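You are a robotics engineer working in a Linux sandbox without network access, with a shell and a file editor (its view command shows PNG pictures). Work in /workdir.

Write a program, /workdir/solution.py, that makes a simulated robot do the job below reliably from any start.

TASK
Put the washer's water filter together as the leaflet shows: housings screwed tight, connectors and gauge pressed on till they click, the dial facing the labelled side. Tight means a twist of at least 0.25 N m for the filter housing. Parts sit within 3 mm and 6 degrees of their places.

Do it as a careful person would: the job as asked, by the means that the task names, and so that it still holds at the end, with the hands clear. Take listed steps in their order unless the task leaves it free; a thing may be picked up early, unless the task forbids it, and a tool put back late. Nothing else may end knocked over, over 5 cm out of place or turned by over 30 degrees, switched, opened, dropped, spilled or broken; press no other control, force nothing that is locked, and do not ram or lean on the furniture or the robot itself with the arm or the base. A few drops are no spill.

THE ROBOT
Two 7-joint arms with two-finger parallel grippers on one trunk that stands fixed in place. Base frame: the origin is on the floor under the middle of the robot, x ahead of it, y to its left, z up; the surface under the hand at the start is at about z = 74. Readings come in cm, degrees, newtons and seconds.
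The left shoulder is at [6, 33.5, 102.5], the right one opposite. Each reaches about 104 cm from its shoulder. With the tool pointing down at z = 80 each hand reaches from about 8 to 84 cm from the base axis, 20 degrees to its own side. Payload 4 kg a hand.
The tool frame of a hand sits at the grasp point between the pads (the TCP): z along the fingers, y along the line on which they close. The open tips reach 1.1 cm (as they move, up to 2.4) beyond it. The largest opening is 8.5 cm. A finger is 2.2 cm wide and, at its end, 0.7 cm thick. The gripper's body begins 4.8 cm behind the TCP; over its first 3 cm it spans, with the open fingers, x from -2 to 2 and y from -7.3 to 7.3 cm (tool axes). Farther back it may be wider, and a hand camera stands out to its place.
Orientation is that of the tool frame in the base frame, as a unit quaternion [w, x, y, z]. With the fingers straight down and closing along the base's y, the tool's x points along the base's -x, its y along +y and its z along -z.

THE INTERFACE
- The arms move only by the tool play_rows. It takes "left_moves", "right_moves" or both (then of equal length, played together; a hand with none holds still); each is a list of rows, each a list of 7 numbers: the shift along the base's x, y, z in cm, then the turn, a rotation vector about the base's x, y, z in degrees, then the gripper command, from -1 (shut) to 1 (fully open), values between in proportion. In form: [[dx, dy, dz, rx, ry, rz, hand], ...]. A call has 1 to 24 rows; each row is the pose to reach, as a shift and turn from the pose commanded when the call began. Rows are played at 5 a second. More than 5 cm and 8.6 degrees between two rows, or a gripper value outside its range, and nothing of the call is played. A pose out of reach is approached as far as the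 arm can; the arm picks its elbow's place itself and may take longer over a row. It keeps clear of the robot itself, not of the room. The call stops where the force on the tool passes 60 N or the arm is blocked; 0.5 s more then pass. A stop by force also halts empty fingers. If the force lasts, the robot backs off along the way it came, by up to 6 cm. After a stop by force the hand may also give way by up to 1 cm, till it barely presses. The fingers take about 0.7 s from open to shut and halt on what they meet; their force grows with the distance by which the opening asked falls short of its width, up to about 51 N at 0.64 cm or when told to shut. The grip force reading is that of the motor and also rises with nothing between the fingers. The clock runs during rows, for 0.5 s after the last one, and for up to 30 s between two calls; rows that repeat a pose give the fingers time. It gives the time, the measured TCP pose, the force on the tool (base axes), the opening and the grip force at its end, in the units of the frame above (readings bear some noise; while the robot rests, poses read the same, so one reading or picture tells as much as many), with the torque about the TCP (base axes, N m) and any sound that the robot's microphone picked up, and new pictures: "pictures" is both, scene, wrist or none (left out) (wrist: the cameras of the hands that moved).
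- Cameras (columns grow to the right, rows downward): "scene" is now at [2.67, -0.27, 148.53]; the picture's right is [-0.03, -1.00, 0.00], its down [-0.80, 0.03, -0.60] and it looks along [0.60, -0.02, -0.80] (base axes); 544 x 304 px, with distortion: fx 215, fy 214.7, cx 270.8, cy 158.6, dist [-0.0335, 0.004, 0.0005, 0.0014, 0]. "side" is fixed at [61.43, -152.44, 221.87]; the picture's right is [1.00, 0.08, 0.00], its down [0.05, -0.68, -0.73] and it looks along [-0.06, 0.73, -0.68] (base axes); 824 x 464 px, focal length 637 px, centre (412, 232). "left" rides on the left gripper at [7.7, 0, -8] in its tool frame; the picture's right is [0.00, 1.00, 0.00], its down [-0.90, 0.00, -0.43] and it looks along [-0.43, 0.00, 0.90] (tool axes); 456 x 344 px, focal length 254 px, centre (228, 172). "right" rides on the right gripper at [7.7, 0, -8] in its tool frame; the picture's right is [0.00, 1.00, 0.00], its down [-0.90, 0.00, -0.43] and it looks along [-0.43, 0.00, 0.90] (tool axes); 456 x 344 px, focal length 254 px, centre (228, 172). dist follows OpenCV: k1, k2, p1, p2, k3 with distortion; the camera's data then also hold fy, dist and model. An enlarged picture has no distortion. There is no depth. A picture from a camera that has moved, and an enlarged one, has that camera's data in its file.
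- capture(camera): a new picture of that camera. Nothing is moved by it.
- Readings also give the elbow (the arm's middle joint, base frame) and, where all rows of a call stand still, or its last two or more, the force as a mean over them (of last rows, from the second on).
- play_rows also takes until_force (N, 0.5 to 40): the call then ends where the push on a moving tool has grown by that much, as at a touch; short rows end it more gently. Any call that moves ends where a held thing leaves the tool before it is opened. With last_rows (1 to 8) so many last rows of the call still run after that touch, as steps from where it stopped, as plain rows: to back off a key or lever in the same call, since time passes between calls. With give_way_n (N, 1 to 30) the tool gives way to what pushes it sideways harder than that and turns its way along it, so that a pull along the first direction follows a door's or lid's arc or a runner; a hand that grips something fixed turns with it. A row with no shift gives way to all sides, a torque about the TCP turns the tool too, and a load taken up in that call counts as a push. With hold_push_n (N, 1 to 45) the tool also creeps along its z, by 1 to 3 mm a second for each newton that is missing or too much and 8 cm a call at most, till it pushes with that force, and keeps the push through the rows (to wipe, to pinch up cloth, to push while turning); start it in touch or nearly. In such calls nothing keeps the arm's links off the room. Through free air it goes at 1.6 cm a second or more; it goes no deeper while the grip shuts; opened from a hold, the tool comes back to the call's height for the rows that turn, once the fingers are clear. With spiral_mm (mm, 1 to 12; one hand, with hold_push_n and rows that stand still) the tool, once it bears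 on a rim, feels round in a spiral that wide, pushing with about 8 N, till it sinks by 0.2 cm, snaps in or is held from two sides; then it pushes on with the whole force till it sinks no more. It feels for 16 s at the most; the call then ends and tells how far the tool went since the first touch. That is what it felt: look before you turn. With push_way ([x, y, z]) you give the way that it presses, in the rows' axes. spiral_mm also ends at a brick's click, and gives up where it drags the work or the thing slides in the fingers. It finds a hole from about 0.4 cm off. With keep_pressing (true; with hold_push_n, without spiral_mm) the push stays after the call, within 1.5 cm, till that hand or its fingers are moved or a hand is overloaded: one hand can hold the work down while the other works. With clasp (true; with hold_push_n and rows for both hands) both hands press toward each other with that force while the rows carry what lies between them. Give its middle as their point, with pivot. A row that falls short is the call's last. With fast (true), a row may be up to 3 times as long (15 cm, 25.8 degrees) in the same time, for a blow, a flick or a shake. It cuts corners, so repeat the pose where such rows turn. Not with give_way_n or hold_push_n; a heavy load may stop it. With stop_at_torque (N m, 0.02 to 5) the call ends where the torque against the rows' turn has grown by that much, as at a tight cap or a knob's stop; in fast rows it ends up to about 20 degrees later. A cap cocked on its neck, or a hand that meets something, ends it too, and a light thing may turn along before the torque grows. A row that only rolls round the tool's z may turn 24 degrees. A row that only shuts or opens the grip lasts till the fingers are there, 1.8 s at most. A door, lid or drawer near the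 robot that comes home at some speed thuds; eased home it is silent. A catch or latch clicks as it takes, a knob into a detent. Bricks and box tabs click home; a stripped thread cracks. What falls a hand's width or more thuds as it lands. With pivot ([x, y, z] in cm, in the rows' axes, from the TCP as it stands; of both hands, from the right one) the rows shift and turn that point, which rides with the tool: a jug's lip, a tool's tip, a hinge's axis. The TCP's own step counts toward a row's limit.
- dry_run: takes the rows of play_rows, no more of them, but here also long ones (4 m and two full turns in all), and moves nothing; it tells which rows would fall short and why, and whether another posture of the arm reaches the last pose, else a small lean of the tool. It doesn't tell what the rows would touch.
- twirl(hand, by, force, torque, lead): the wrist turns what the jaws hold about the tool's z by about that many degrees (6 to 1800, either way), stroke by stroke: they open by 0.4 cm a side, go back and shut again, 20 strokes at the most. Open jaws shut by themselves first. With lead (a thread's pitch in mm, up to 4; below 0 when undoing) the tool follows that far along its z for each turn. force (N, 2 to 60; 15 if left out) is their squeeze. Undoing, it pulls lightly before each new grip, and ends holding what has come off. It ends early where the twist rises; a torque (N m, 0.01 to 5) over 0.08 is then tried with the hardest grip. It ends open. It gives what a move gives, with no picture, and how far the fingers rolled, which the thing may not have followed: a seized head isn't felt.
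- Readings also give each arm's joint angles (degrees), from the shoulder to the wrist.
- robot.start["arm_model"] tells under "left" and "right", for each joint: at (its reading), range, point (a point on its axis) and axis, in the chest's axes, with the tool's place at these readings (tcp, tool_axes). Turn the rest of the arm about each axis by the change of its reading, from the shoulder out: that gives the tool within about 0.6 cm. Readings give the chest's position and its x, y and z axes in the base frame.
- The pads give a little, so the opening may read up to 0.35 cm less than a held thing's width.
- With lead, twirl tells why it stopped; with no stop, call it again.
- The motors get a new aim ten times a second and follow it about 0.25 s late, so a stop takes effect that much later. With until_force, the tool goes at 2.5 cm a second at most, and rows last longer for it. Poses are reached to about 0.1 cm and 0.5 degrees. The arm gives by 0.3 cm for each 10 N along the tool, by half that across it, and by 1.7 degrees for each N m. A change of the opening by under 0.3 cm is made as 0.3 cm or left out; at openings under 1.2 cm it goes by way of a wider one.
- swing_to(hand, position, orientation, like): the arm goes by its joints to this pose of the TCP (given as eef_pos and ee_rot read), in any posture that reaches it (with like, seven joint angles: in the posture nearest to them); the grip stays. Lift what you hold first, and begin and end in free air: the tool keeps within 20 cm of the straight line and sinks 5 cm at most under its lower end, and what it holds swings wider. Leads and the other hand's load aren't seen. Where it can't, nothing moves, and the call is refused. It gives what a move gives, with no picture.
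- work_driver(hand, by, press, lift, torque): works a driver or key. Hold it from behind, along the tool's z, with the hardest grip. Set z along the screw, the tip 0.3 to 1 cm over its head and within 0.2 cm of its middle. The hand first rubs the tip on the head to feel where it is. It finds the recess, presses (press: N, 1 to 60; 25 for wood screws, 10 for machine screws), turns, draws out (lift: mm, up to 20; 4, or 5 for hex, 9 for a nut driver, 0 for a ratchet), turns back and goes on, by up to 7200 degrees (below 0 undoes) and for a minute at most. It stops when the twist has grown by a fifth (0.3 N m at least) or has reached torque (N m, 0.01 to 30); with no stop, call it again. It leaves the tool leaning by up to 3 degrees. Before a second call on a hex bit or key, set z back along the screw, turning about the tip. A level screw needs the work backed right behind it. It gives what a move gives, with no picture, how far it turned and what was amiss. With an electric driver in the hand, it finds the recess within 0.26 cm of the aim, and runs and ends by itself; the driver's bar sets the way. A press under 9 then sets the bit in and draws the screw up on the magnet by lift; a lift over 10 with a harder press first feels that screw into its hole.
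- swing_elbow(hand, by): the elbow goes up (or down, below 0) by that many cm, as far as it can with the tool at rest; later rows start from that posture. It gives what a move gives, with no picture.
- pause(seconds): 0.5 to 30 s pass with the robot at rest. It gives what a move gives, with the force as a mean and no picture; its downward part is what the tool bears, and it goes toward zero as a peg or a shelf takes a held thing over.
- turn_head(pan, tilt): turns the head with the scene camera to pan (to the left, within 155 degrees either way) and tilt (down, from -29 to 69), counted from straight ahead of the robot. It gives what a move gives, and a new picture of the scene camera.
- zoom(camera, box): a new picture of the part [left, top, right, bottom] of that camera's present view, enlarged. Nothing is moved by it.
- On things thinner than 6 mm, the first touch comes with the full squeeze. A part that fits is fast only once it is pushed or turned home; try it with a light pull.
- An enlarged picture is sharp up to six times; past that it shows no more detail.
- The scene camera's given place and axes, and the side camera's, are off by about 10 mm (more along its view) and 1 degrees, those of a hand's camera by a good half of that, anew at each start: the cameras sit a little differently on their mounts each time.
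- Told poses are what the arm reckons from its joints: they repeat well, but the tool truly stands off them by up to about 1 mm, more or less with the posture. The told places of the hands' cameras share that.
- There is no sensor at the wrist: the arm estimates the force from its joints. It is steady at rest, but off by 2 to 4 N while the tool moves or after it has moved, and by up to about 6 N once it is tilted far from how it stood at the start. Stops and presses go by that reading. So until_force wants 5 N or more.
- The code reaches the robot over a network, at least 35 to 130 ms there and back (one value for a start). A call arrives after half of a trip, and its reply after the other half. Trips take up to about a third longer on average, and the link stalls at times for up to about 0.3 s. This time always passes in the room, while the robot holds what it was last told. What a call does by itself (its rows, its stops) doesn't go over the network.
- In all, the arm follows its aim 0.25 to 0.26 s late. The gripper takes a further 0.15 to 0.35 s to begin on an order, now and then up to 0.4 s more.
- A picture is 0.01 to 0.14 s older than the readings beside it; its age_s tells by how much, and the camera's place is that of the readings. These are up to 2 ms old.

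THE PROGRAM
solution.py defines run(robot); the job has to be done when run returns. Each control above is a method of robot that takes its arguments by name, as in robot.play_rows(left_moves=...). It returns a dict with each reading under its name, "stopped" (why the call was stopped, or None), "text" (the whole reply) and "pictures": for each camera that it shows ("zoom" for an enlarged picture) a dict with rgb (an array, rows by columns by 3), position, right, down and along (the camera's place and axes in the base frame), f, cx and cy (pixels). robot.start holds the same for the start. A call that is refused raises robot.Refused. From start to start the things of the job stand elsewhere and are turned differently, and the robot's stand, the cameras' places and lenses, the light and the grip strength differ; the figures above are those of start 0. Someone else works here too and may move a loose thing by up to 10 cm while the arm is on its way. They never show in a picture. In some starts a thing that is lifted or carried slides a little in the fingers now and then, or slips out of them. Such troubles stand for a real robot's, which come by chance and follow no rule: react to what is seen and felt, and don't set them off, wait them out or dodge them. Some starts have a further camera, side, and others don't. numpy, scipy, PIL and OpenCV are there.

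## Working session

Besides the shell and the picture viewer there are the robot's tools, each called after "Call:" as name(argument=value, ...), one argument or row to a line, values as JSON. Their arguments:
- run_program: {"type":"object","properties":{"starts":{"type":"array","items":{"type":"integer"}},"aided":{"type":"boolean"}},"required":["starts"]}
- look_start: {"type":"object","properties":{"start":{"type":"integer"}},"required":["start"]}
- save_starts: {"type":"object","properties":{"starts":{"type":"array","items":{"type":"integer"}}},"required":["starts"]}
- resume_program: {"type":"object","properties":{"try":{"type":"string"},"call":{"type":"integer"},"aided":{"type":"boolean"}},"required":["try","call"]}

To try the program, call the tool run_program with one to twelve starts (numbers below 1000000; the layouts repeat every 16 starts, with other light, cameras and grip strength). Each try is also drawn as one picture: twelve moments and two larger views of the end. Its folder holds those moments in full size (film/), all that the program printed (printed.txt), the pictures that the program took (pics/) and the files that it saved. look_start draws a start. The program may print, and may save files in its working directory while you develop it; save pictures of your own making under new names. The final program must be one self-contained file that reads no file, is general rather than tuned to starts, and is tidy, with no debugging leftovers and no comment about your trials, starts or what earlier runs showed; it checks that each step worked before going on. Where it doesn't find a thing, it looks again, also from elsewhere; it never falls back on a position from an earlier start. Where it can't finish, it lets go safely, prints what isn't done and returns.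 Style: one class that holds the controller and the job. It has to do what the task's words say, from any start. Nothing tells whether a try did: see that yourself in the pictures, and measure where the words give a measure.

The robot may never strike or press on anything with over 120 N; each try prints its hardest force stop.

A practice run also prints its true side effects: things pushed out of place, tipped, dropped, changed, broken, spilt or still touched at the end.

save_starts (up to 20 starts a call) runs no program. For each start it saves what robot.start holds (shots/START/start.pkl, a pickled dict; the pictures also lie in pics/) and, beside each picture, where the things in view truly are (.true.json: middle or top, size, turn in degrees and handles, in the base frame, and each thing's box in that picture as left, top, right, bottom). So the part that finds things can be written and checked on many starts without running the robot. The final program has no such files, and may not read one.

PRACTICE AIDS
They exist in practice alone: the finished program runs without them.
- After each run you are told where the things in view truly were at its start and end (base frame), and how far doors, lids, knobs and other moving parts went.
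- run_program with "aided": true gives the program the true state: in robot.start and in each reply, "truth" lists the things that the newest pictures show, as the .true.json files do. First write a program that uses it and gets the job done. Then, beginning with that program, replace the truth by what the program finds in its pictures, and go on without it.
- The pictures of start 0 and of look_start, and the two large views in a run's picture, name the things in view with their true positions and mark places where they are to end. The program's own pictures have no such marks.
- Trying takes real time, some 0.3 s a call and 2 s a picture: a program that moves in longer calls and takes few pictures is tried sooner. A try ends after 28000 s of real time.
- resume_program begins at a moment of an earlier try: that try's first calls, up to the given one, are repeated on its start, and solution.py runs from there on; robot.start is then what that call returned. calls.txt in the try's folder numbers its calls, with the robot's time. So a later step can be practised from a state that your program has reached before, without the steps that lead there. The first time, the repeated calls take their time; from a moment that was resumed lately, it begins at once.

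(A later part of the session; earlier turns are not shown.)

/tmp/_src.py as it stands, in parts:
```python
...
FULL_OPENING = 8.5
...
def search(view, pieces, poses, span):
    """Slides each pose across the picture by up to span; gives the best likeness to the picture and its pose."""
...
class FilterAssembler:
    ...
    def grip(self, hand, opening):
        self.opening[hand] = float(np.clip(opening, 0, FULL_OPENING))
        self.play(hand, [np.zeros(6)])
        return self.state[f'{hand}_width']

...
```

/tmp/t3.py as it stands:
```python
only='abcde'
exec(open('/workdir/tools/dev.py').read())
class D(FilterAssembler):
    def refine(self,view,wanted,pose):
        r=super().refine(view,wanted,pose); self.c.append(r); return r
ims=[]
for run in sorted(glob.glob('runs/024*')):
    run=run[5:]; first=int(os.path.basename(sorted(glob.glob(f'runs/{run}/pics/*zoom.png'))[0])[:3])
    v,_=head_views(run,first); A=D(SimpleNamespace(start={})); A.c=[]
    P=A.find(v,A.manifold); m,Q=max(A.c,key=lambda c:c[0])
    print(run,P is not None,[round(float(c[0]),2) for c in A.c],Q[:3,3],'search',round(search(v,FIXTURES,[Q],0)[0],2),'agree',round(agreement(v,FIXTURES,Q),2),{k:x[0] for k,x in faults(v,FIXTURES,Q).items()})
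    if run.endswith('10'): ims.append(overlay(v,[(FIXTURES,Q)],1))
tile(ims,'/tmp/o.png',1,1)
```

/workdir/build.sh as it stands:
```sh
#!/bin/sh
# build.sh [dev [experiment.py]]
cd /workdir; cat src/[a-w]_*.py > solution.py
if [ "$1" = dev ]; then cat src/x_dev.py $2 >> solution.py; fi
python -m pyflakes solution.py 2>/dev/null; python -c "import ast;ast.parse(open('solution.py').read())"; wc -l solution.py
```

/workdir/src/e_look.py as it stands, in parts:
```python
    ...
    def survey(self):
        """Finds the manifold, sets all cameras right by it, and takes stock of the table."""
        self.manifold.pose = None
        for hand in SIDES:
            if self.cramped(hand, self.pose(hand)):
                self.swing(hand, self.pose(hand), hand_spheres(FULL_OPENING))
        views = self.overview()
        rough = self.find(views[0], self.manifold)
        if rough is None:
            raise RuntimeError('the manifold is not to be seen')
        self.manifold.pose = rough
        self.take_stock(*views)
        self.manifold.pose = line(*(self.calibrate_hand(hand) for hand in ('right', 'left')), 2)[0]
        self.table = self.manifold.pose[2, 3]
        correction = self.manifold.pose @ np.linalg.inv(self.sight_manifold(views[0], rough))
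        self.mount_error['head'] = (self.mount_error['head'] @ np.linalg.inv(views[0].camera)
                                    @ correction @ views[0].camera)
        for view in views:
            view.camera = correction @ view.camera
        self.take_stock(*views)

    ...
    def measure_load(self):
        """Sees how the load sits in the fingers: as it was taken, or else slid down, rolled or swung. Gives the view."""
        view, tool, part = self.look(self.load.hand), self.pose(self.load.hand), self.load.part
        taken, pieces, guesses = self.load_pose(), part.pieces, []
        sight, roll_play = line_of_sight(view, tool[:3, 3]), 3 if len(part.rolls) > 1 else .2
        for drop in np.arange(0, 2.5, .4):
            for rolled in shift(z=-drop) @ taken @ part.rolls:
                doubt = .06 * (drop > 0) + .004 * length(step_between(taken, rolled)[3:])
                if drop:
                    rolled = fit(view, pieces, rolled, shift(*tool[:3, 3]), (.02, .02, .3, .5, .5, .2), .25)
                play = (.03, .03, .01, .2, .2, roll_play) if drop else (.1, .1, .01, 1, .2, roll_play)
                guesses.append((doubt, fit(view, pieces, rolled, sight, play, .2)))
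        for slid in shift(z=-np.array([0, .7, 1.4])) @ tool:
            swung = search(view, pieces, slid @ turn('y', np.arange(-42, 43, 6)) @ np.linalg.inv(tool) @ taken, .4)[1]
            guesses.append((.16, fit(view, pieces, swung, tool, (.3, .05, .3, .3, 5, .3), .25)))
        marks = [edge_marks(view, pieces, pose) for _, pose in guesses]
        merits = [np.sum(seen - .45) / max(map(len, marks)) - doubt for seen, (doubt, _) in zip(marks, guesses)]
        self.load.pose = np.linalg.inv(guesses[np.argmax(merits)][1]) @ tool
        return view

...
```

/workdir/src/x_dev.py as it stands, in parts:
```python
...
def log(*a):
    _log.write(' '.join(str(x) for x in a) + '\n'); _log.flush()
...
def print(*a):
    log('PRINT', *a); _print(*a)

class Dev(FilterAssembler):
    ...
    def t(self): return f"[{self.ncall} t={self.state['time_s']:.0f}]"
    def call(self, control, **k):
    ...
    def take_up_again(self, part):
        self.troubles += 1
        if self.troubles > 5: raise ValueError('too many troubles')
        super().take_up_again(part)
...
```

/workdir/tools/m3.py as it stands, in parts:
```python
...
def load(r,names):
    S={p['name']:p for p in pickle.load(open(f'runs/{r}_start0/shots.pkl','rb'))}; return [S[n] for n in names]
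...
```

```bash
cd /workdir && sed -i 's/guesses.append((.16, fit/guesses.append((.22, fit/' src/e_look.py && sed -i "s/raise ValueError('too many troubles')/raise KeyError('too many troubles')/; s/self.troubles > 5/self.troubles > 7/" src/x_dev.py && cat > exp/chaos.py <<'EOF'


# ---- stress harness: lets go of parts on the way
import zlib
class Chaos(Dev):
    def __init__(self, robot):
        super().__init__(robot); self.rng = np.random.default_rng(zlib.crc32(robot.start['pictures']['scene']['rgb'].tobytes())); self.dropped = set()
    def play(self, hand, steps, **options):
        if self.load and not options and len(steps) >= 5 and self.load.part.name not in self.dropped and self.rng.random() < .33:
            self.dropped.add(self.load.part.name); k = int(self.rng.integers(0, len(steps)))
            shut, wide = 2 * self.opening[hand] / FULL_OPENING - 1, min(1, 2 * (self.load.width + 1.5) / FULL_OPENING - 1)
            steps = [*steps, steps[-1], steps[-1], steps[-1]]
            rows = [[*map(float, s), float(shut if i < max(k - 2, 0) else wide)] for i, s in enumerate(steps[:min(k + 3, 24)])]
            load, self.load = self.load, None
            self.call('play_rows', **{f'{hand}_moves': rows}, pictures='none'); log(self.t(), 'CHAOS', load.part.name, 'at', self.state[hand + '_eef_pos'])
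            self.call('pause', seconds=.7); self.grip(hand, 0)
            raise RuntimeError(f'drop {load.part.name}')
        return super().play(hand, steps, **options)
Dev = Chaos
EOF
python tools/heads.py 2>&1 | grep -v "{" | cut -c1-200 | paste - - | cut -c1-150; python /tmp/t3.py | cut -c1-100; ./build.sh dev exp/chaos.py
```

```text
runs/017_start16 times 0.4 7.1 leaflet [76.59 -3.23 74.37 -0.17 -0.46 10.5 ]	    []
runs/017_start17 times 0.4 7.3 leaflet [78.86 13.22 74.35 -0.38 -0.51 15.71]	    []
runs/017_start18 times 0.4 9.0 leaflet [87.52 -4.24 74.38  0.51 -0.3  -9.97]	    []
runs/017_start19 times 0.4 3.9 leaflet [81.2   1.01 74.26 -0.17 -0.31  4.57]	    []
runs/017_start20 times 0.4 13.0 leaflet [79.87 12.1  74.4   0.72 -0.49 -2.16]	    []
runs/017_start23 times 0.4 3.4 leaflet [84.22 -1.89 74.32 -0.48 -0.32  3.45]	    []
runs/017_start24 times 0.4 10.7 leaflet [86.13 -6.64 74.3  -0.39 -0.31 -0.96]	    []
runs/017_start25 times 0.4 4.2 leaflet [86.48  2.09 74.28  0.38 -0.31 -6.96]	    []
runs/017_start26 times 0.4 8.1 leaflet [87.9   6.03 74.23 -0.16 -0.26  8.08]	    []
runs/017_start28 times 0.4 6.6 leaflet [81.4  -1.72 74.2  -0.09 -0.41 -1.87]	    []
runs/017_start29 times 0.4 9.2 leaflet [85.82  2.45 74.24  0.12 -0.16 -2.05]	    []
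runs/017_start31 times 0.3 7.6 leaflet [88.27 -5.95 74.28 -0.38 -0.32  7.07]	    []
runs/016_start6 times 0.4 3.1 leaflet [81.76  0.84 74.23  0.17 -0.41 -0.08]	    []
024_start0 True [0.81] [54.59 -2.05 74.08] search 0.88 agree 0.73 {'black': 1.4, 'blue': 1.2, 'brass
024_start10 True [0.65, 0.44, 0.65] [57.4   1.01 74.76] search 0.74 agree 0.57 {'black': 1.8, 'blue'
024_start11 True [0.77] [55.49  1.35 74.07] search 0.85 agree 0.69 {'black': 1.5, 'blue': 1.1, 'bras
024_start12 True [0.76] [55.94 -3.35 74.32] search 0.84 agree 0.67 {'black': 1.3, 'blue': 1.7, 'bras
024_start13 True [0.78] [59.47  1.4  74.3 ] search 0.85 agree 0.7 {'black': 1.7, 'blue': 0.9, 'brass
024_start14 True [0.79] [61.2   1.05 74.14] search 0.88 agree 0.7 {'black': 1.6, 'blue': 1.1, 'brass
024_start15 True [0.75] [59.57 -9.13 74.42] search 0.84 agree 0.67 {'black': 1.5, 'blue': 1.2, 'bras
024_start2 True [0.79] [62.51 -7.44 74.2 ] search 0.85 agree 0.73 {'black': 1.2, 'blue': 1.0, 'brass
024_start4 True [0.76] [59.94  3.07 74.21] search 0.83 agree 0.7 {'black': 1.4, 'blue': 0.8, 'brass'
024_start6 True [0.79] [54.86  3.29 74.17] search 0.87 agree 0.72 {'black': 1.5, 'blue': 1.0, 'brass
024_start8 True [0.74] [62.66  0.93 74.3 ] search 0.84 agree 0.65 {'black': 1.6, 'blue': 1.2, 'brass
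024_start9 True [0.73] [62.54 -9.06 74.49] search 0.82 agree 0.65 {'black': 1.2, 'blue': 1.9, 'brass
1698 solution.py
```

```bash
cd /workdir && sed -i 's/rough = self.find(views\[0\], self.manifold)/rough = self.find(views[0], self.manifold, least=.7 * LIKENESS)/' src/e_look.py && ./build.sh dev exp/chaos.py && cp -r src bak/025
```

```text
1698 solution.py
```

Call:
run_program(
  starts=[6,10,33,35,37,39,40,43,44,45,46,47],
  aided=true,
)

```text
start 6: the program ran to its end; ended at 1439 s after 679 calls; force stops 0; side effects: none; picture: runs/025_start6/film.png
truly, at the start (base frame, cm): sealing ring middle [67.5, 15.7, 75.4], turned -90.0 degrees; sediment cartridge middle [71.2, -41.6, 78.0], turned 176.0 degrees; sealing ring middle [67.5, 7.0, 75.4], turned -90.0 degrees; carbon cartridge middle [56.9, -41.2, 78.0], turned -164.0 degrees; sealing ring middle [67.5, -1.7, 75.4], turned -90.0 degrees; resin cartridge middle [47.1, -27.2, 78.0], turned 42.0 degrees; mesh strainer middle [64.6, -36.5, 75.6], turned 42.0 degrees; filter housing middle [43.9, 9.9, 76.8], turned -50.0 degrees; filter housing middle [59.0, 30.2, 76.8], turned 103.0 degrees; filter housing middle [77.3, 30.0, 76.8], turned 50.0 degrees; inlet connector middle [77.1, -34.4, 75.4], turned 38.0 degrees; outlet connector middle [36.5, -4.8, 75.4], turned 40.0 degrees; pressure gauge middle [58.1, -27.5, 75.0], turned 37.0 degrees
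truly, at the end (base frame, cm): 
Looking again, as drop sealing ring of the sediment stage.
Looking again, as drop carbon cartridge.
Looking again, as drop resin cartridge.
Looking again, as drop housing of the carbon stage.
Looking again, as stopped in row 6 (right hand): the held thing left the tool; the commanded pose is now the measured one.
Looking again, as the housing of the resin stage slipped out of the fingers.
Looking again, as drop housing of the resin stage.
Looking again, as drop inlet connector.
Looking again, as drop outlet connector.
Looking again, as drop gauge.
The filter is put together.

start 10: the program ran to its end; ended at 1920 s after 961 calls; force stops 0; side effects: ut filter bowl0 on the floor; picture: runs/025_start10/film.png
truly, at the start (base frame, cm): sealing ring middle [72.5, 15.7, 75.4], turned -90.0 degrees; sediment cartridge middle [79.2, -12.5, 78.0], turned 155.0 degrees; sealing ring middle [72.5, 7.0, 75.4], turned -90.0 degrees; carbon cartridge middle [69.5, -29.4, 78.0], turned -72.0 degrees; sealing ring middle [72.5, -1.7, 75.4], turned -90.0 degrees; resin cartridge middle [59.3, -25.9, 78.0], turned 159.0 degrees; mesh strainer middle [45.5, -21.0, 75.6], turned -125.0 degrees; filter housing middle [46.6, 15.5, 76.8], turned -40.0 degrees; filter housing middle [63.2, 29.3, 76.8], turned 108.0 degrees; filter housing middle [75.1, 32.1, 76.8], turned 47.0 degrees; inlet connector middle [78.6, -29.2, 75.4], turned 18.0 degrees; outlet connector middle [86.5, -34.6, 75.4], turned -1.0 degrees; pressure gauge middle [82.7, -20.8, 75.0], turned 157.0 degrees
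truly, at the end (base frame, cm): sealing ring middle [61.0, 10.2, 76.9], turned 166.0 degrees; sediment cartridge middle [61.0, 10.2, 82.3], turned 11.0 degrees; carbon cartridge middle [61.0, 2.0, 82.3], turned -37.0 degrees; sealing ring middle [61.0, -6.3, 76.9], turned -48.0 degrees; resin cartridge middle [61.0, -6.2, 82.3], turned -173.0 degrees; mesh strainer middle [45.5, -21.0, 75.6], turned -125.0 degrees; filter housing middle [36.6, 4.0, 2.8], turned -97.0 degrees; filter housing middle [61.0, 2.0, 82.0], turned 4.0 degrees; filter housing middle [61.0, 10.2, 82.0], turned 22.0 degrees; inlet connector middle [78.6, -29.2, 75.4], turned 18.0 degrees; outlet connector middle [86.5, -34.6, 75.4], turned -1.0 degrees; pressure gauge middle [82.7, -20.8, 75.0], turned 157.0 degrees
Looking again, as the sealing ring of the sediment stage slipped out of the fingers.
Looking again, as drop sealing ring of the sediment stage.
Looking again, as drop sediment cartridge.
Looking again, as drop housing of the sediment stage.
Looking again, as the housing of the carbon stage slipped out of the fingers.
Looking again, as drop housing of the carbon stage.
Looking again, as drop housing of the resin stage.
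Looking again, as the housing of the resin stage is not to be seen.
Looking again, as the housing of the resin stage is not to be seen.
Looking again, as the housing of the resin stage is not to be seen.
Looking again, as the housing of the resin stage is not to be seen.
Looking again, as the housing of the resin stage is not to be seen.
Looking again, as the housing of the resin stage is not to be seen.
Stopped, as the housing of the resin stage could not be fitted.
Not fitted: housing of the resin stage, strainer, inlet connector, outlet connector, gauge.

start 33: the program ran to its end; ended at 246 s after 170 calls; force stops 0; side effects: none; picture: runs/025_start33/film.png
truly, at the start (base frame, cm): sealing ring middle [67.5, 20.7, 75.4], turned -90.0 degrees; sediment cartridge middle [42.6, -33.0, 78.0], turned 127.0 degrees; sealing ring middle [67.5, 12.0, 75.4], turned -90.0 degrees; carbon cartridge middle [53.5, -21.5, 78.0], turned 104.0 degrees; sealing ring middle [67.5, 3.3, 75.4], turned -90.0 degrees; resin cartridge middle [66.2, -22.1, 78.0], turned -103.0 degrees; mesh strainer middle [61.5, -38.1, 75.6], turned -144.0 degrees; filter housing middle [40.5, 23.7, 76.8], turned 35.0 degrees; filter housing middle [47.5, 40.8, 76.8], turned 19.0 degrees; filter housing middle [69.5, 47.7, 76.8], turned -111.0 degrees; inlet connector middle [82.2, -13.3, 75.4], turned 175.0 degrees; outlet connector middle [53.2, -30.6, 75.4], turned -85.0 degrees; pressure gauge middle [35.8, -16.1, 75.0], turned -163.0 degrees
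truly, at the end (base frame, cm): sealing ring middle [56.2, 16.2, 78.0], turned 21.0 degrees; sediment cartridge middle [42.6, -33.0, 78.0], turned 127.0 degrees; sealing ring middle [67.5, 12.0, 75.4], turned -90.0 degrees; carbon cartridge middle [53.5, -21.5, 78.0], turned 104.0 degrees; sealing ring middle [67.5, 3.3, 75.4], turned -90.0 degrees; resin cartridge middle [66.2, -22.1, 78.0], turned -103.0 degrees; mesh strainer middle [61.5, -38.1, 75.6], turned -144.0 degrees; filter housing middle [40.5, 23.7, 76.8], turned 35.0 degrees; filter housing middle [47.5, 40.8, 76.8], turned 19.0 degrees; filter housing middle [69.5, 47.7, 76.8], turned -111.0 degrees; inlet connector middle [82.2, -13.3, 75.4], turned 175.0 degrees; outlet connector middle [53.2, -30.6, 75.4], turned -85.0 degrees; pressure gauge middle [35.8, -16.1, 75.0], turned -163.0 degrees
Looking again, as drop sealing ring of the sediment stage.
Looking again, as the sealing ring of the sediment stage slipped out of the fingers.
Looking again, as no hand can get at the sealing ring of the sediment stage.
Looking again, as no hand can get at the sealing ring of the sediment stage.
Looking again, as no hand can get at the sealing ring of the sediment stage.
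Looking again, as no hand can get at the sealing ring of the sediment stage.
Looking again, as no hand can get at the sealing ring of the sediment stage.
Looking again, as no hand can get at the sealing ring of the sediment stage.
CRASH

start 35: the program ran to its end; ended at 1554 s after 967 calls; force stops 0; side effects: ut filter strainer on the floor; picture: runs/025_start35/film.png
truly, at the start (base frame, cm): sealing ring middle [67.5, 15.7, 75.4], turned -90.0 degrees; sediment cartridge middle [69.5, -37.9, 78.0], turned -32.0 degrees; sealing ring middle [67.5, 7.0, 75.4], turned -90.0 degrees; carbon cartridge middle [39.3, -21.3, 78.0], turned 112.0 degrees; sealing ring middle [67.5, -1.7, 75.4], turned -90.0 degrees; resin cartridge middle [48.3, 4.0, 78.0], turned 31.0 degrees; mesh strainer middle [42.1, -2.0, 75.6], turned -156.0 degrees; filter housing middle [70.2, 29.2, 76.8], turned -87.0 degrees; filter housing middle [46.0, 40.9, 76.8], turned -123.0 degrees; filter housing middle [40.6, 20.7, 76.8], turned 24.0 degrees; inlet connector middle [71.1, -15.8, 75.4], turned -2.0 degrees; outlet connector middle [52.7, -26.6, 75.4], turned -154.0 degrees; pressure gauge middle [75.1, 6.4, 75.0], turned 171.0 degrees
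truly, at the end (base frame, cm): sealing ring middle [56.0, 10.2, 76.9], turned -114.0 degrees; sediment cartridge middle [56.0, 10.2, 82.3], turned -39.0 degrees; sealing ring middle [56.0, 2.1, 76.9], turned -73.0 degrees; carbon cartridge middle [56.0, 2.0, 82.3], turned 52.0 degrees; sealing ring middle [56.1, -6.2, 76.9], turned -71.0 degrees; resin cartridge middle [56.0, -6.2, 82.3], turned -43.0 degrees; mesh strainer middle [61.2, 75.4, 0.7], turned 13.0 degrees; filter housing middle [56.0, 2.0, 82.0], turned 156.0 degrees; filter housing middle [56.0, 10.2, 82.0], turned 53.0 degrees; filter housing middle [56.0, -6.2, 82.0], turned -96.0 degrees; inlet connector middle [71.1, -15.8, 75.4], turned -2.0 degrees; outlet connector middle [52.7, -26.6, 75.4], turned -154.0 degrees; pressure gauge middle [75.1, 6.4, 75.0], turned 171.0 degrees
Looking again, as drop carbon cartridge.
Looking again, as drop resin cartridge.
Looking again, as the resin cartridge slipped out of the fingers.
Looking again, as drop housing of the carbon stage.
Looking again, as the housing of the resin stage slipped out of the fingers.
Looking again, as the right hand met something on its way to the housing of the resin stage.
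Looking again, as the strainer is not to be seen.
Looking again, as the strainer is not to be seen.
Looking again, as the strainer is not to be seen.
Looking again, as the strainer is not to be seen.
Looking again, as the strainer is not to be seen.
Looking again, as the strainer is not to be seen.
Looking again, as the strainer is not to be seen.
Looking again, as the strainer is not to be seen.
CRASH

start 37: the program ran to its end; ended at 1224 s after 567 calls; force stops 0; side effects: none; picture: runs/025_start37/film.png
truly, at the start (base frame, cm): sealing ring middle [67.5, 20.7, 75.4], turned -90.0 degrees; sediment cartridge middle [42.6, -11.7, 78.0], turned -28.0 degrees; sealing ring middle [67.5, 12.0, 75.4], turned -90.0 degrees; carbon cartridge middle [62.1, -29.6, 78.0], turned -25.0 degrees; sealing ring middle [67.5, 3.3, 75.4], turned -90.0 degrees; resin cartridge middle [59.3, -21.5, 78.0], turned 100.0 degrees; mesh strainer middle [47.3, -6.1, 75.6], turned -65.0 degrees; filter housing middle [39.2, 24.8, 76.8], turned -10.0 degrees; filter housing middle [57.7, 51.5, 76.8], turned 87.0 degrees; filter housing middle [61.6, 38.0, 76.8], turned 106.0 degrees; inlet connector middle [82.5, -18.3, 75.4], turned -145.0 degrees; outlet connector middle [41.7, 3.6, 75.4], turned -90.0 degrees; pressure gauge middle [77.7, -0.2, 75.0], turned -1.0 degrees
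truly, at the end (base frame, cm): 
Looking again, as drop sealing ring of the carbon stage.
Looking again, as drop sediment cartridge.
Looking again, as drop inlet connector.
Looking again, as drop outlet connector.
Looking again, as drop gauge.
The filter is put together.

start 39: the program ran to its end; ended at 1504 s after 713 calls; force stops 0; side effects: ut filter bowl2 is still touched; picture: runs/025_start39/film.png
truly, at the start (base frame, cm): sealing ring middle [67.5, 20.7, 75.4], turned -90.0 degrees; sediment cartridge middle [51.4, -38.7, 78.0], turned 16.0 degrees; sealing ring middle [67.5, 12.0, 75.4], turned -90.0 degrees; carbon cartridge middle [77.1, -24.1, 78.0], turned 87.0 degrees; sealing ring middle [67.5, 3.3, 75.4], turned -90.0 degrees; resin cartridge middle [66.7, -26.3, 78.0], turned 71.0 degrees; mesh strainer middle [71.9, -19.1, 75.6], turned -89.0 degrees; filter housing middle [73.8, 32.3, 76.8], turned -19.0 degrees; filter housing middle [59.1, 37.4, 76.8], turned -168.0 degrees; filter housing middle [34.0, 22.0, 76.8], turned 93.0 degrees; inlet connector middle [39.1, -2.5, 75.4], turned 152.0 degrees; outlet connector middle [58.6, -21.1, 75.4], turned -66.0 degrees; pressure gauge middle [43.8, 5.2, 75.0], turned -107.0 degrees
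truly, at the end (base frame, cm): sealing ring middle [56.0, 15.2, 76.9], turned -91.0 degrees; sediment cartridge middle [56.0, 15.2, 82.3], turned 17.0 degrees; sealing ring middle [55.9, 7.0, 76.9], turned -95.0 degrees; carbon cartridge middle [56.0, 7.0, 82.3], turned 123.0 degrees; sealing ring middle [56.1, -1.1, 76.9], turned -92.0 degrees; resin cartridge middle [56.0, -1.2, 82.3], turned 131.0 degrees; mesh strainer middle [71.9, -19.1, 75.6], turned -89.0 degrees; filter housing middle [56.0, 7.0, 82.0], turned -136.0 degrees; filter housing middle [56.0, 15.2, 82.0], turned 127.0 degrees; filter housing middle [9.1, 22.6, 76.7], turned -74.0 degrees; inlet connector middle [39.1, -2.5, 75.4], turned 152.0 degrees; outlet connector middle [58.6, -21.1, 75.4], turned -66.0 degrees; pressure gauge middle [43.8, 5.2, 75.0], turned -107.0 degrees
Looking again, as drop housing of the carbon stage.
Looking again, as drop housing of the resin stage.
Looking again, as the housing of the resin stage is not to be seen.
Looking again, as the housing of the resin stage is not to be seen.
Looking again, as the housing of the resin stage is not to be seen.
Looking again, as no hand can get at the housing of the resin stage.
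Looking again, as the housing of the resin stage is not to be seen.
Looking again, as the housing of the resin stage is not to be seen.
Stopped, as the housing of the resin stage could not be fitted.
Not fitted: housing of the resin stage, strainer, inlet connector, outlet connector, gauge.

start 40: the program ran to its end; ended at 1504 s after 853 calls; force stops 0; side effects: none; picture: runs/025_start40/film.png
truly, at the start (base frame, cm): sealing ring middle [72.5, 15.7, 75.4], turned -90.0 degrees; sediment cartridge middle [75.3, -29.8, 78.0], turned 107.0 degrees; sealing ring middle [72.5, 7.0, 75.4], turned -90.0 degrees; carbon cartridge middle [80.9, 9.0, 78.0], turned -108.0 degrees; sealing ring middle [72.5, -1.7, 75.4], turned -90.0 degrees; resin cartridge middle [49.4, -1.9, 78.0], turned -46.0 degrees; mesh strainer middle [45.1, -18.6, 75.6], turned -22.0 degrees; filter housing middle [68.6, 37.8, 76.8], turned -118.0 degrees; filter housing middle [51.8, 38.8, 76.8], turned 91.0 degrees; filter housing middle [60.2, 26.9, 76.8], turned -173.0 degrees; inlet connector middle [81.7, -31.2, 75.4], turned -91.0 degrees; outlet connector middle [63.7, -34.1, 75.4], turned -119.0 degrees; pressure gauge middle [64.7, -22.9, 75.0], turned -23.0 degrees
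truly, at the end (base frame, cm): sealing ring middle [61.1, 10.2, 76.9], turned -40.0 degrees; sediment cartridge middle [61.0, 10.3, 82.3], turned -155.0 degrees; sealing ring middle [61.0, 2.1, 76.9], turned -118.0 degrees; carbon cartridge middle [61.0, 2.0, 82.3], turned -158.0 degrees; sealing ring middle [61.0, -6.3, 76.9], turned -45.0 degrees; resin cartridge middle [61.0, -6.2, 82.3], turned -64.0 degrees; mesh strainer middle [17.9, 7.9, 5.3], turned -86.0 degrees; filter housing middle [61.0, 10.2, 82.0], turned 92.0 degrees; filter housing middle [61.0, -6.2, 82.0], turned -161.0 degrees; filter housing middle [61.0, 2.0, 82.0], turned -150.0 degrees; inlet connector middle [81.7, -31.2, 75.4], turned -91.0 degrees; outlet connector middle [63.7, -34.1, 75.4], turned -119.0 degrees; pressure gauge middle [64.7, -22.9, 75.0], turned -23.0 degrees
Looking again, as drop sealing ring of the sediment stage.
Looking again, as drop housing of the carbon stage.
Looking again, as the housing of the carbon stage slipped out of the fingers.
Looking again, as drop strainer.
Looking again, as the strainer is not to be seen.
Looking again, as the strainer is not to be seen.
Looking again, as the strainer is not to be seen.
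Looking again, as the strainer is not to be seen.
Looking again, as the strainer is not to be seen.
Looking again, as the strainer is not to be seen.
Looking again, as the strainer is not to be seen.
CRASH

start 43: the program ran to its end; ended at 1444 s after 670 calls; force stops 0; side effects: none; picture: runs/025_start43/film.png
truly, at the start (base frame, cm): sealing ring middle [67.5, 15.7, 75.4], turned -90.0 degrees; sediment cartridge middle [58.0, -38.6, 78.0], turned 175.0 degrees; sealing ring middle [67.4, 6.7, 75.4], turned -91.0 degrees; carbon cartridge middle [78.2, -29.3, 78.0], turned -14.0 degrees; sealing ring middle [67.5, -1.7, 75.4], turned -90.0 degrees; resin cartridge middle [44.4, -8.6, 78.0], turned -180.0 degrees; mesh strainer middle [68.6, -28.2, 75.6], turned 1.0 degrees; filter housing middle [57.6, 23.3, 76.8], turned -6.0 degrees; filter housing middle [47.3, 33.3, 76.8], turned 49.0 degrees; filter housing middle [44.6, 6.0, 76.8], turned 60.0 degrees; inlet connector middle [41.7, -22.2, 75.4], turned 153.0 degrees; outlet connector middle [39.7, -32.4, 75.4], turned -116.0 degrees; pressure gauge middle [56.8, -23.0, 75.0], turned 80.0 degrees
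truly, at the end (base frame, cm): 
Looking again, as drop sediment cartridge.
Looking again, as drop housing of the sediment stage.
Looking again, as drop housing of the carbon stage.
Looking again, as drop strainer.
Looking again, as drop inlet connector.
Looking again, as drop gauge.
The filter is put together.

start 44: the program ran to its end; ended at 1458 s after 867 calls; force stops 0; side effects: ut filter outlet on the floor; picture: runs/025_start44/film.png
truly, at the start (base frame, cm): sealing ring middle [67.5, 10.7, 75.4], turned -90.0 degrees; sediment cartridge middle [48.2, -31.5, 78.0], turned 79.0 degrees; sealing ring middle [67.5, 2.0, 75.4], turned -90.0 degrees; carbon cartridge middle [56.9, -41.9, 78.0], turned 167.0 degrees; sealing ring middle [67.5, -6.7, 75.4], turned -90.0 degrees; resin cartridge middle [58.8, -34.5, 78.0], turned -37.0 degrees; mesh strainer middle [61.5, -27.3, 75.6], turned 23.0 degrees; filter housing middle [68.8, 42.3, 76.8], turned -172.0 degrees; filter housing middle [75.1, 17.8, 76.8], turned 79.0 degrees; filter housing middle [75.7, 29.6, 76.8], turned -2.0 degrees; inlet connector middle [75.3, -10.2, 75.4], turned 151.0 degrees; outlet connector middle [42.9, -23.5, 75.4], turned -145.0 degrees; pressure gauge middle [67.2, -41.7, 75.0], turned -67.0 degrees
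truly, at the end (base frame, cm): sealing ring middle [56.0, 5.1, 76.9], turned -89.0 degrees; sediment cartridge middle [56.0, 5.2, 82.3], turned 75.0 degrees; sealing ring middle [56.0, -3.1, 76.9], turned -48.0 degrees; carbon cartridge middle [56.0, -3.0, 82.3], turned -120.0 degrees; sealing ring middle [56.1, -11.2, 76.9], turned -41.0 degrees; resin cartridge middle [56.0, -11.2, 82.3], turned 60.0 degrees; filter housing middle [56.0, 5.2, 82.0], turned 85.0 degrees; filter housing middle [56.0, -11.2, 82.0], turned 155.0 degrees; filter housing middle [56.0, -3.0, 82.0], turned -99.0 degrees; inlet connector middle [55.9, 11.6, 80.5], turned -111.0 degrees; pressure gauge middle [67.2, -41.7, 75.0], turned -67.0 degrees
Looking again, as drop resin cartridge.
Looking again, as drop housing of the resin stage.
Looking again, as drop outlet connector.
Looking again, as the outlet connector is not to be seen.
Looking again, as the outlet connector is not to be seen.
Looking again, as the outlet connector is not to be seen.
Looking again, as the outlet connector is not to be seen.
Looking again, as the outlet connector is not to be seen.
Looking again, as the outlet connector is not to be seen.
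Looking again, as the outlet connector is not to be seen.
CRASH

start 45: the program ran to its end; ended at 1385 s after 661 calls; force stops 0; side effects: none; picture: runs/025_start45/film.png
truly, at the start (base frame, cm): sealing ring middle [72.5, 15.7, 75.4], turned -90.0 degrees; sediment cartridge middle [42.5, -13.3, 78.0], turned -32.0 degrees; sealing ring middle [72.5, 7.0, 75.4], turned -90.0 degrees; carbon cartridge middle [59.5, -33.1, 78.0], turned 28.0 degrees; sealing ring middle [72.5, -1.7, 75.4], turned -90.0 degrees; resin cartridge middle [81.0, -5.9, 78.0], turned -82.0 degrees; mesh strainer middle [45.8, -31.2, 75.6], turned -79.0 degrees; filter housing middle [46.5, 0.5, 76.8], turned -13.0 degrees; filter housing middle [55.7, 36.9, 76.8], turned -11.0 degrees; filter housing middle [73.6, 35.5, 76.8], turned -160.0 degrees; inlet connector middle [76.7, -36.8, 75.4], turned -103.0 degrees; outlet connector middle [49.8, -13.4, 75.4], turned -81.0 degrees; pressure gauge middle [65.1, -23.5, 75.1], turned 158.0 degrees
truly, at the end (base frame, cm): sealing ring middle [61.0, 10.3, 76.9], turned -110.0 degrees; sediment cartridge middle [61.0, 10.2, 82.3], turned -49.0 degrees; sealing ring middle [61.0, 2.1, 76.9], turned -91.0 degrees; carbon cartridge middle [61.0, 2.0, 82.3], turned 45.0 degrees; sealing ring middle [61.0, -6.3, 76.9], turned -43.0 degrees; resin cartridge middle [61.0, -6.2, 82.3], turned 42.0 degrees; mesh strainer middle [61.0, 16.6, 79.1], turned 71.0 degrees; filter housing middle [61.0, -6.2, 82.0], turned -149.0 degrees; filter housing middle [61.0, 2.0, 82.0], turned 128.0 degrees; filter housing middle [61.0, 10.2, 82.0], turned 106.0 degrees; inlet connector middle [61.0, 16.6, 80.5], turned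 1.0 degrees; outlet connector middle [61.0, -12.6, 80.5], turned -86.0 degrees; pressure gauge middle [61.0, -17.2, 80.1], turned -90.0 degrees
Looking again, as drop sealing ring of the carbon stage.
Looking again, as drop sediment cartridge.
Looking again, as drop resin cartridge.
Looking again, as drop housing of the sediment stage.
Looking again, as swing_to was refused: it found no way there; nothing moved.
Looking again, as drop housing of the carbon stage.
Looking again, as drop housing of the resin stage.
Looking again, as drop gauge.
The filter is put together.

start 46: the program ran to its end; ended at 1166 s after 535 calls; force stops 0; side effects: none; picture: runs/025_start46/film.png
truly, at the start (base frame, cm): sealing ring middle [72.5, 15.7, 75.4], turned -90.0 degrees; sediment cartridge middle [57.9, -28.2, 78.0], turned -23.0 degrees; sealing ring middle [72.5, 7.0, 75.4], turned -90.0 degrees; carbon cartridge middle [86.5, -32.5, 78.0], turned -65.0 degrees; sealing ring middle [72.5, -1.7, 75.4], turned -90.0 degrees; resin cartridge middle [42.5, -20.1, 78.0], turned -95.0 degrees; mesh strainer middle [63.7, -43.2, 75.6], turned 39.0 degrees; filter housing middle [38.6, 6.5, 76.8], turned -65.0 degrees; filter housing middle [55.6, 26.1, 76.8], turned -160.0 degrees; filter housing middle [85.0, 29.6, 76.8], turned 45.0 degrees; inlet connector middle [60.9, -37.1, 75.4], turned 118.0 degrees; outlet connector middle [50.3, -12.6, 75.4], turned -114.0 degrees; pressure gauge middle [48.1, -3.9, 75.0], turned 70.0 degrees
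truly, at the end (base frame, cm): 
Looking again, as drop resin cartridge.
Looking again, as drop housing of the carbon stage.
Looking again, as drop inlet connector.
The filter is put together.

start 47: the program ran to its end; ended at 1377 s after 652 calls; force stops 0; side effects: none; picture: runs/025_start47/film.png
truly, at the start (base frame, cm): sealing ring middle [72.5, 5.7, 75.4], turned -90.0 degrees; sediment cartridge middle [47.3, -21.2, 78.0], turned 47.0 degrees; sealing ring middle [72.5, -3.0, 75.4], turned -90.0 degrees; carbon cartridge middle [80.1, -40.9, 78.0], turned 121.0 degrees; sealing ring middle [72.4, -11.9, 75.4], turned -90.0 degrees; resin cartridge middle [80.1, -32.5, 78.0], turned -124.0 degrees; mesh strainer middle [54.1, -11.2, 74.7], turned -90.0 degrees; filter housing middle [67.2, 21.3, 76.8], turned -112.0 degrees; filter housing middle [41.6, 13.7, 76.8], turned 107.0 degrees; filter housing middle [53.8, 18.9, 76.8], turned 162.0 degrees; inlet connector middle [56.4, -52.6, 75.4], turned -96.0 degrees; outlet connector middle [40.0, -22.9, 75.4], turned 88.0 degrees; pressure gauge middle [46.1, -4.8, 75.0], turned -136.0 degrees
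truly, at the end (base frame, cm): 
Looking again, as drop sealing ring of the sediment stage.
Looking again, as drop sealing ring of the carbon stage.
Looking again, as drop resin cartridge.
Looking again, as the housing of the resin stage slipped out of the fingers.
Looking again, as drop inlet connector.
Looking again, as the inlet connector slipped out of the fingers.
Looking again, as drop gauge.
The filter is put together.
```

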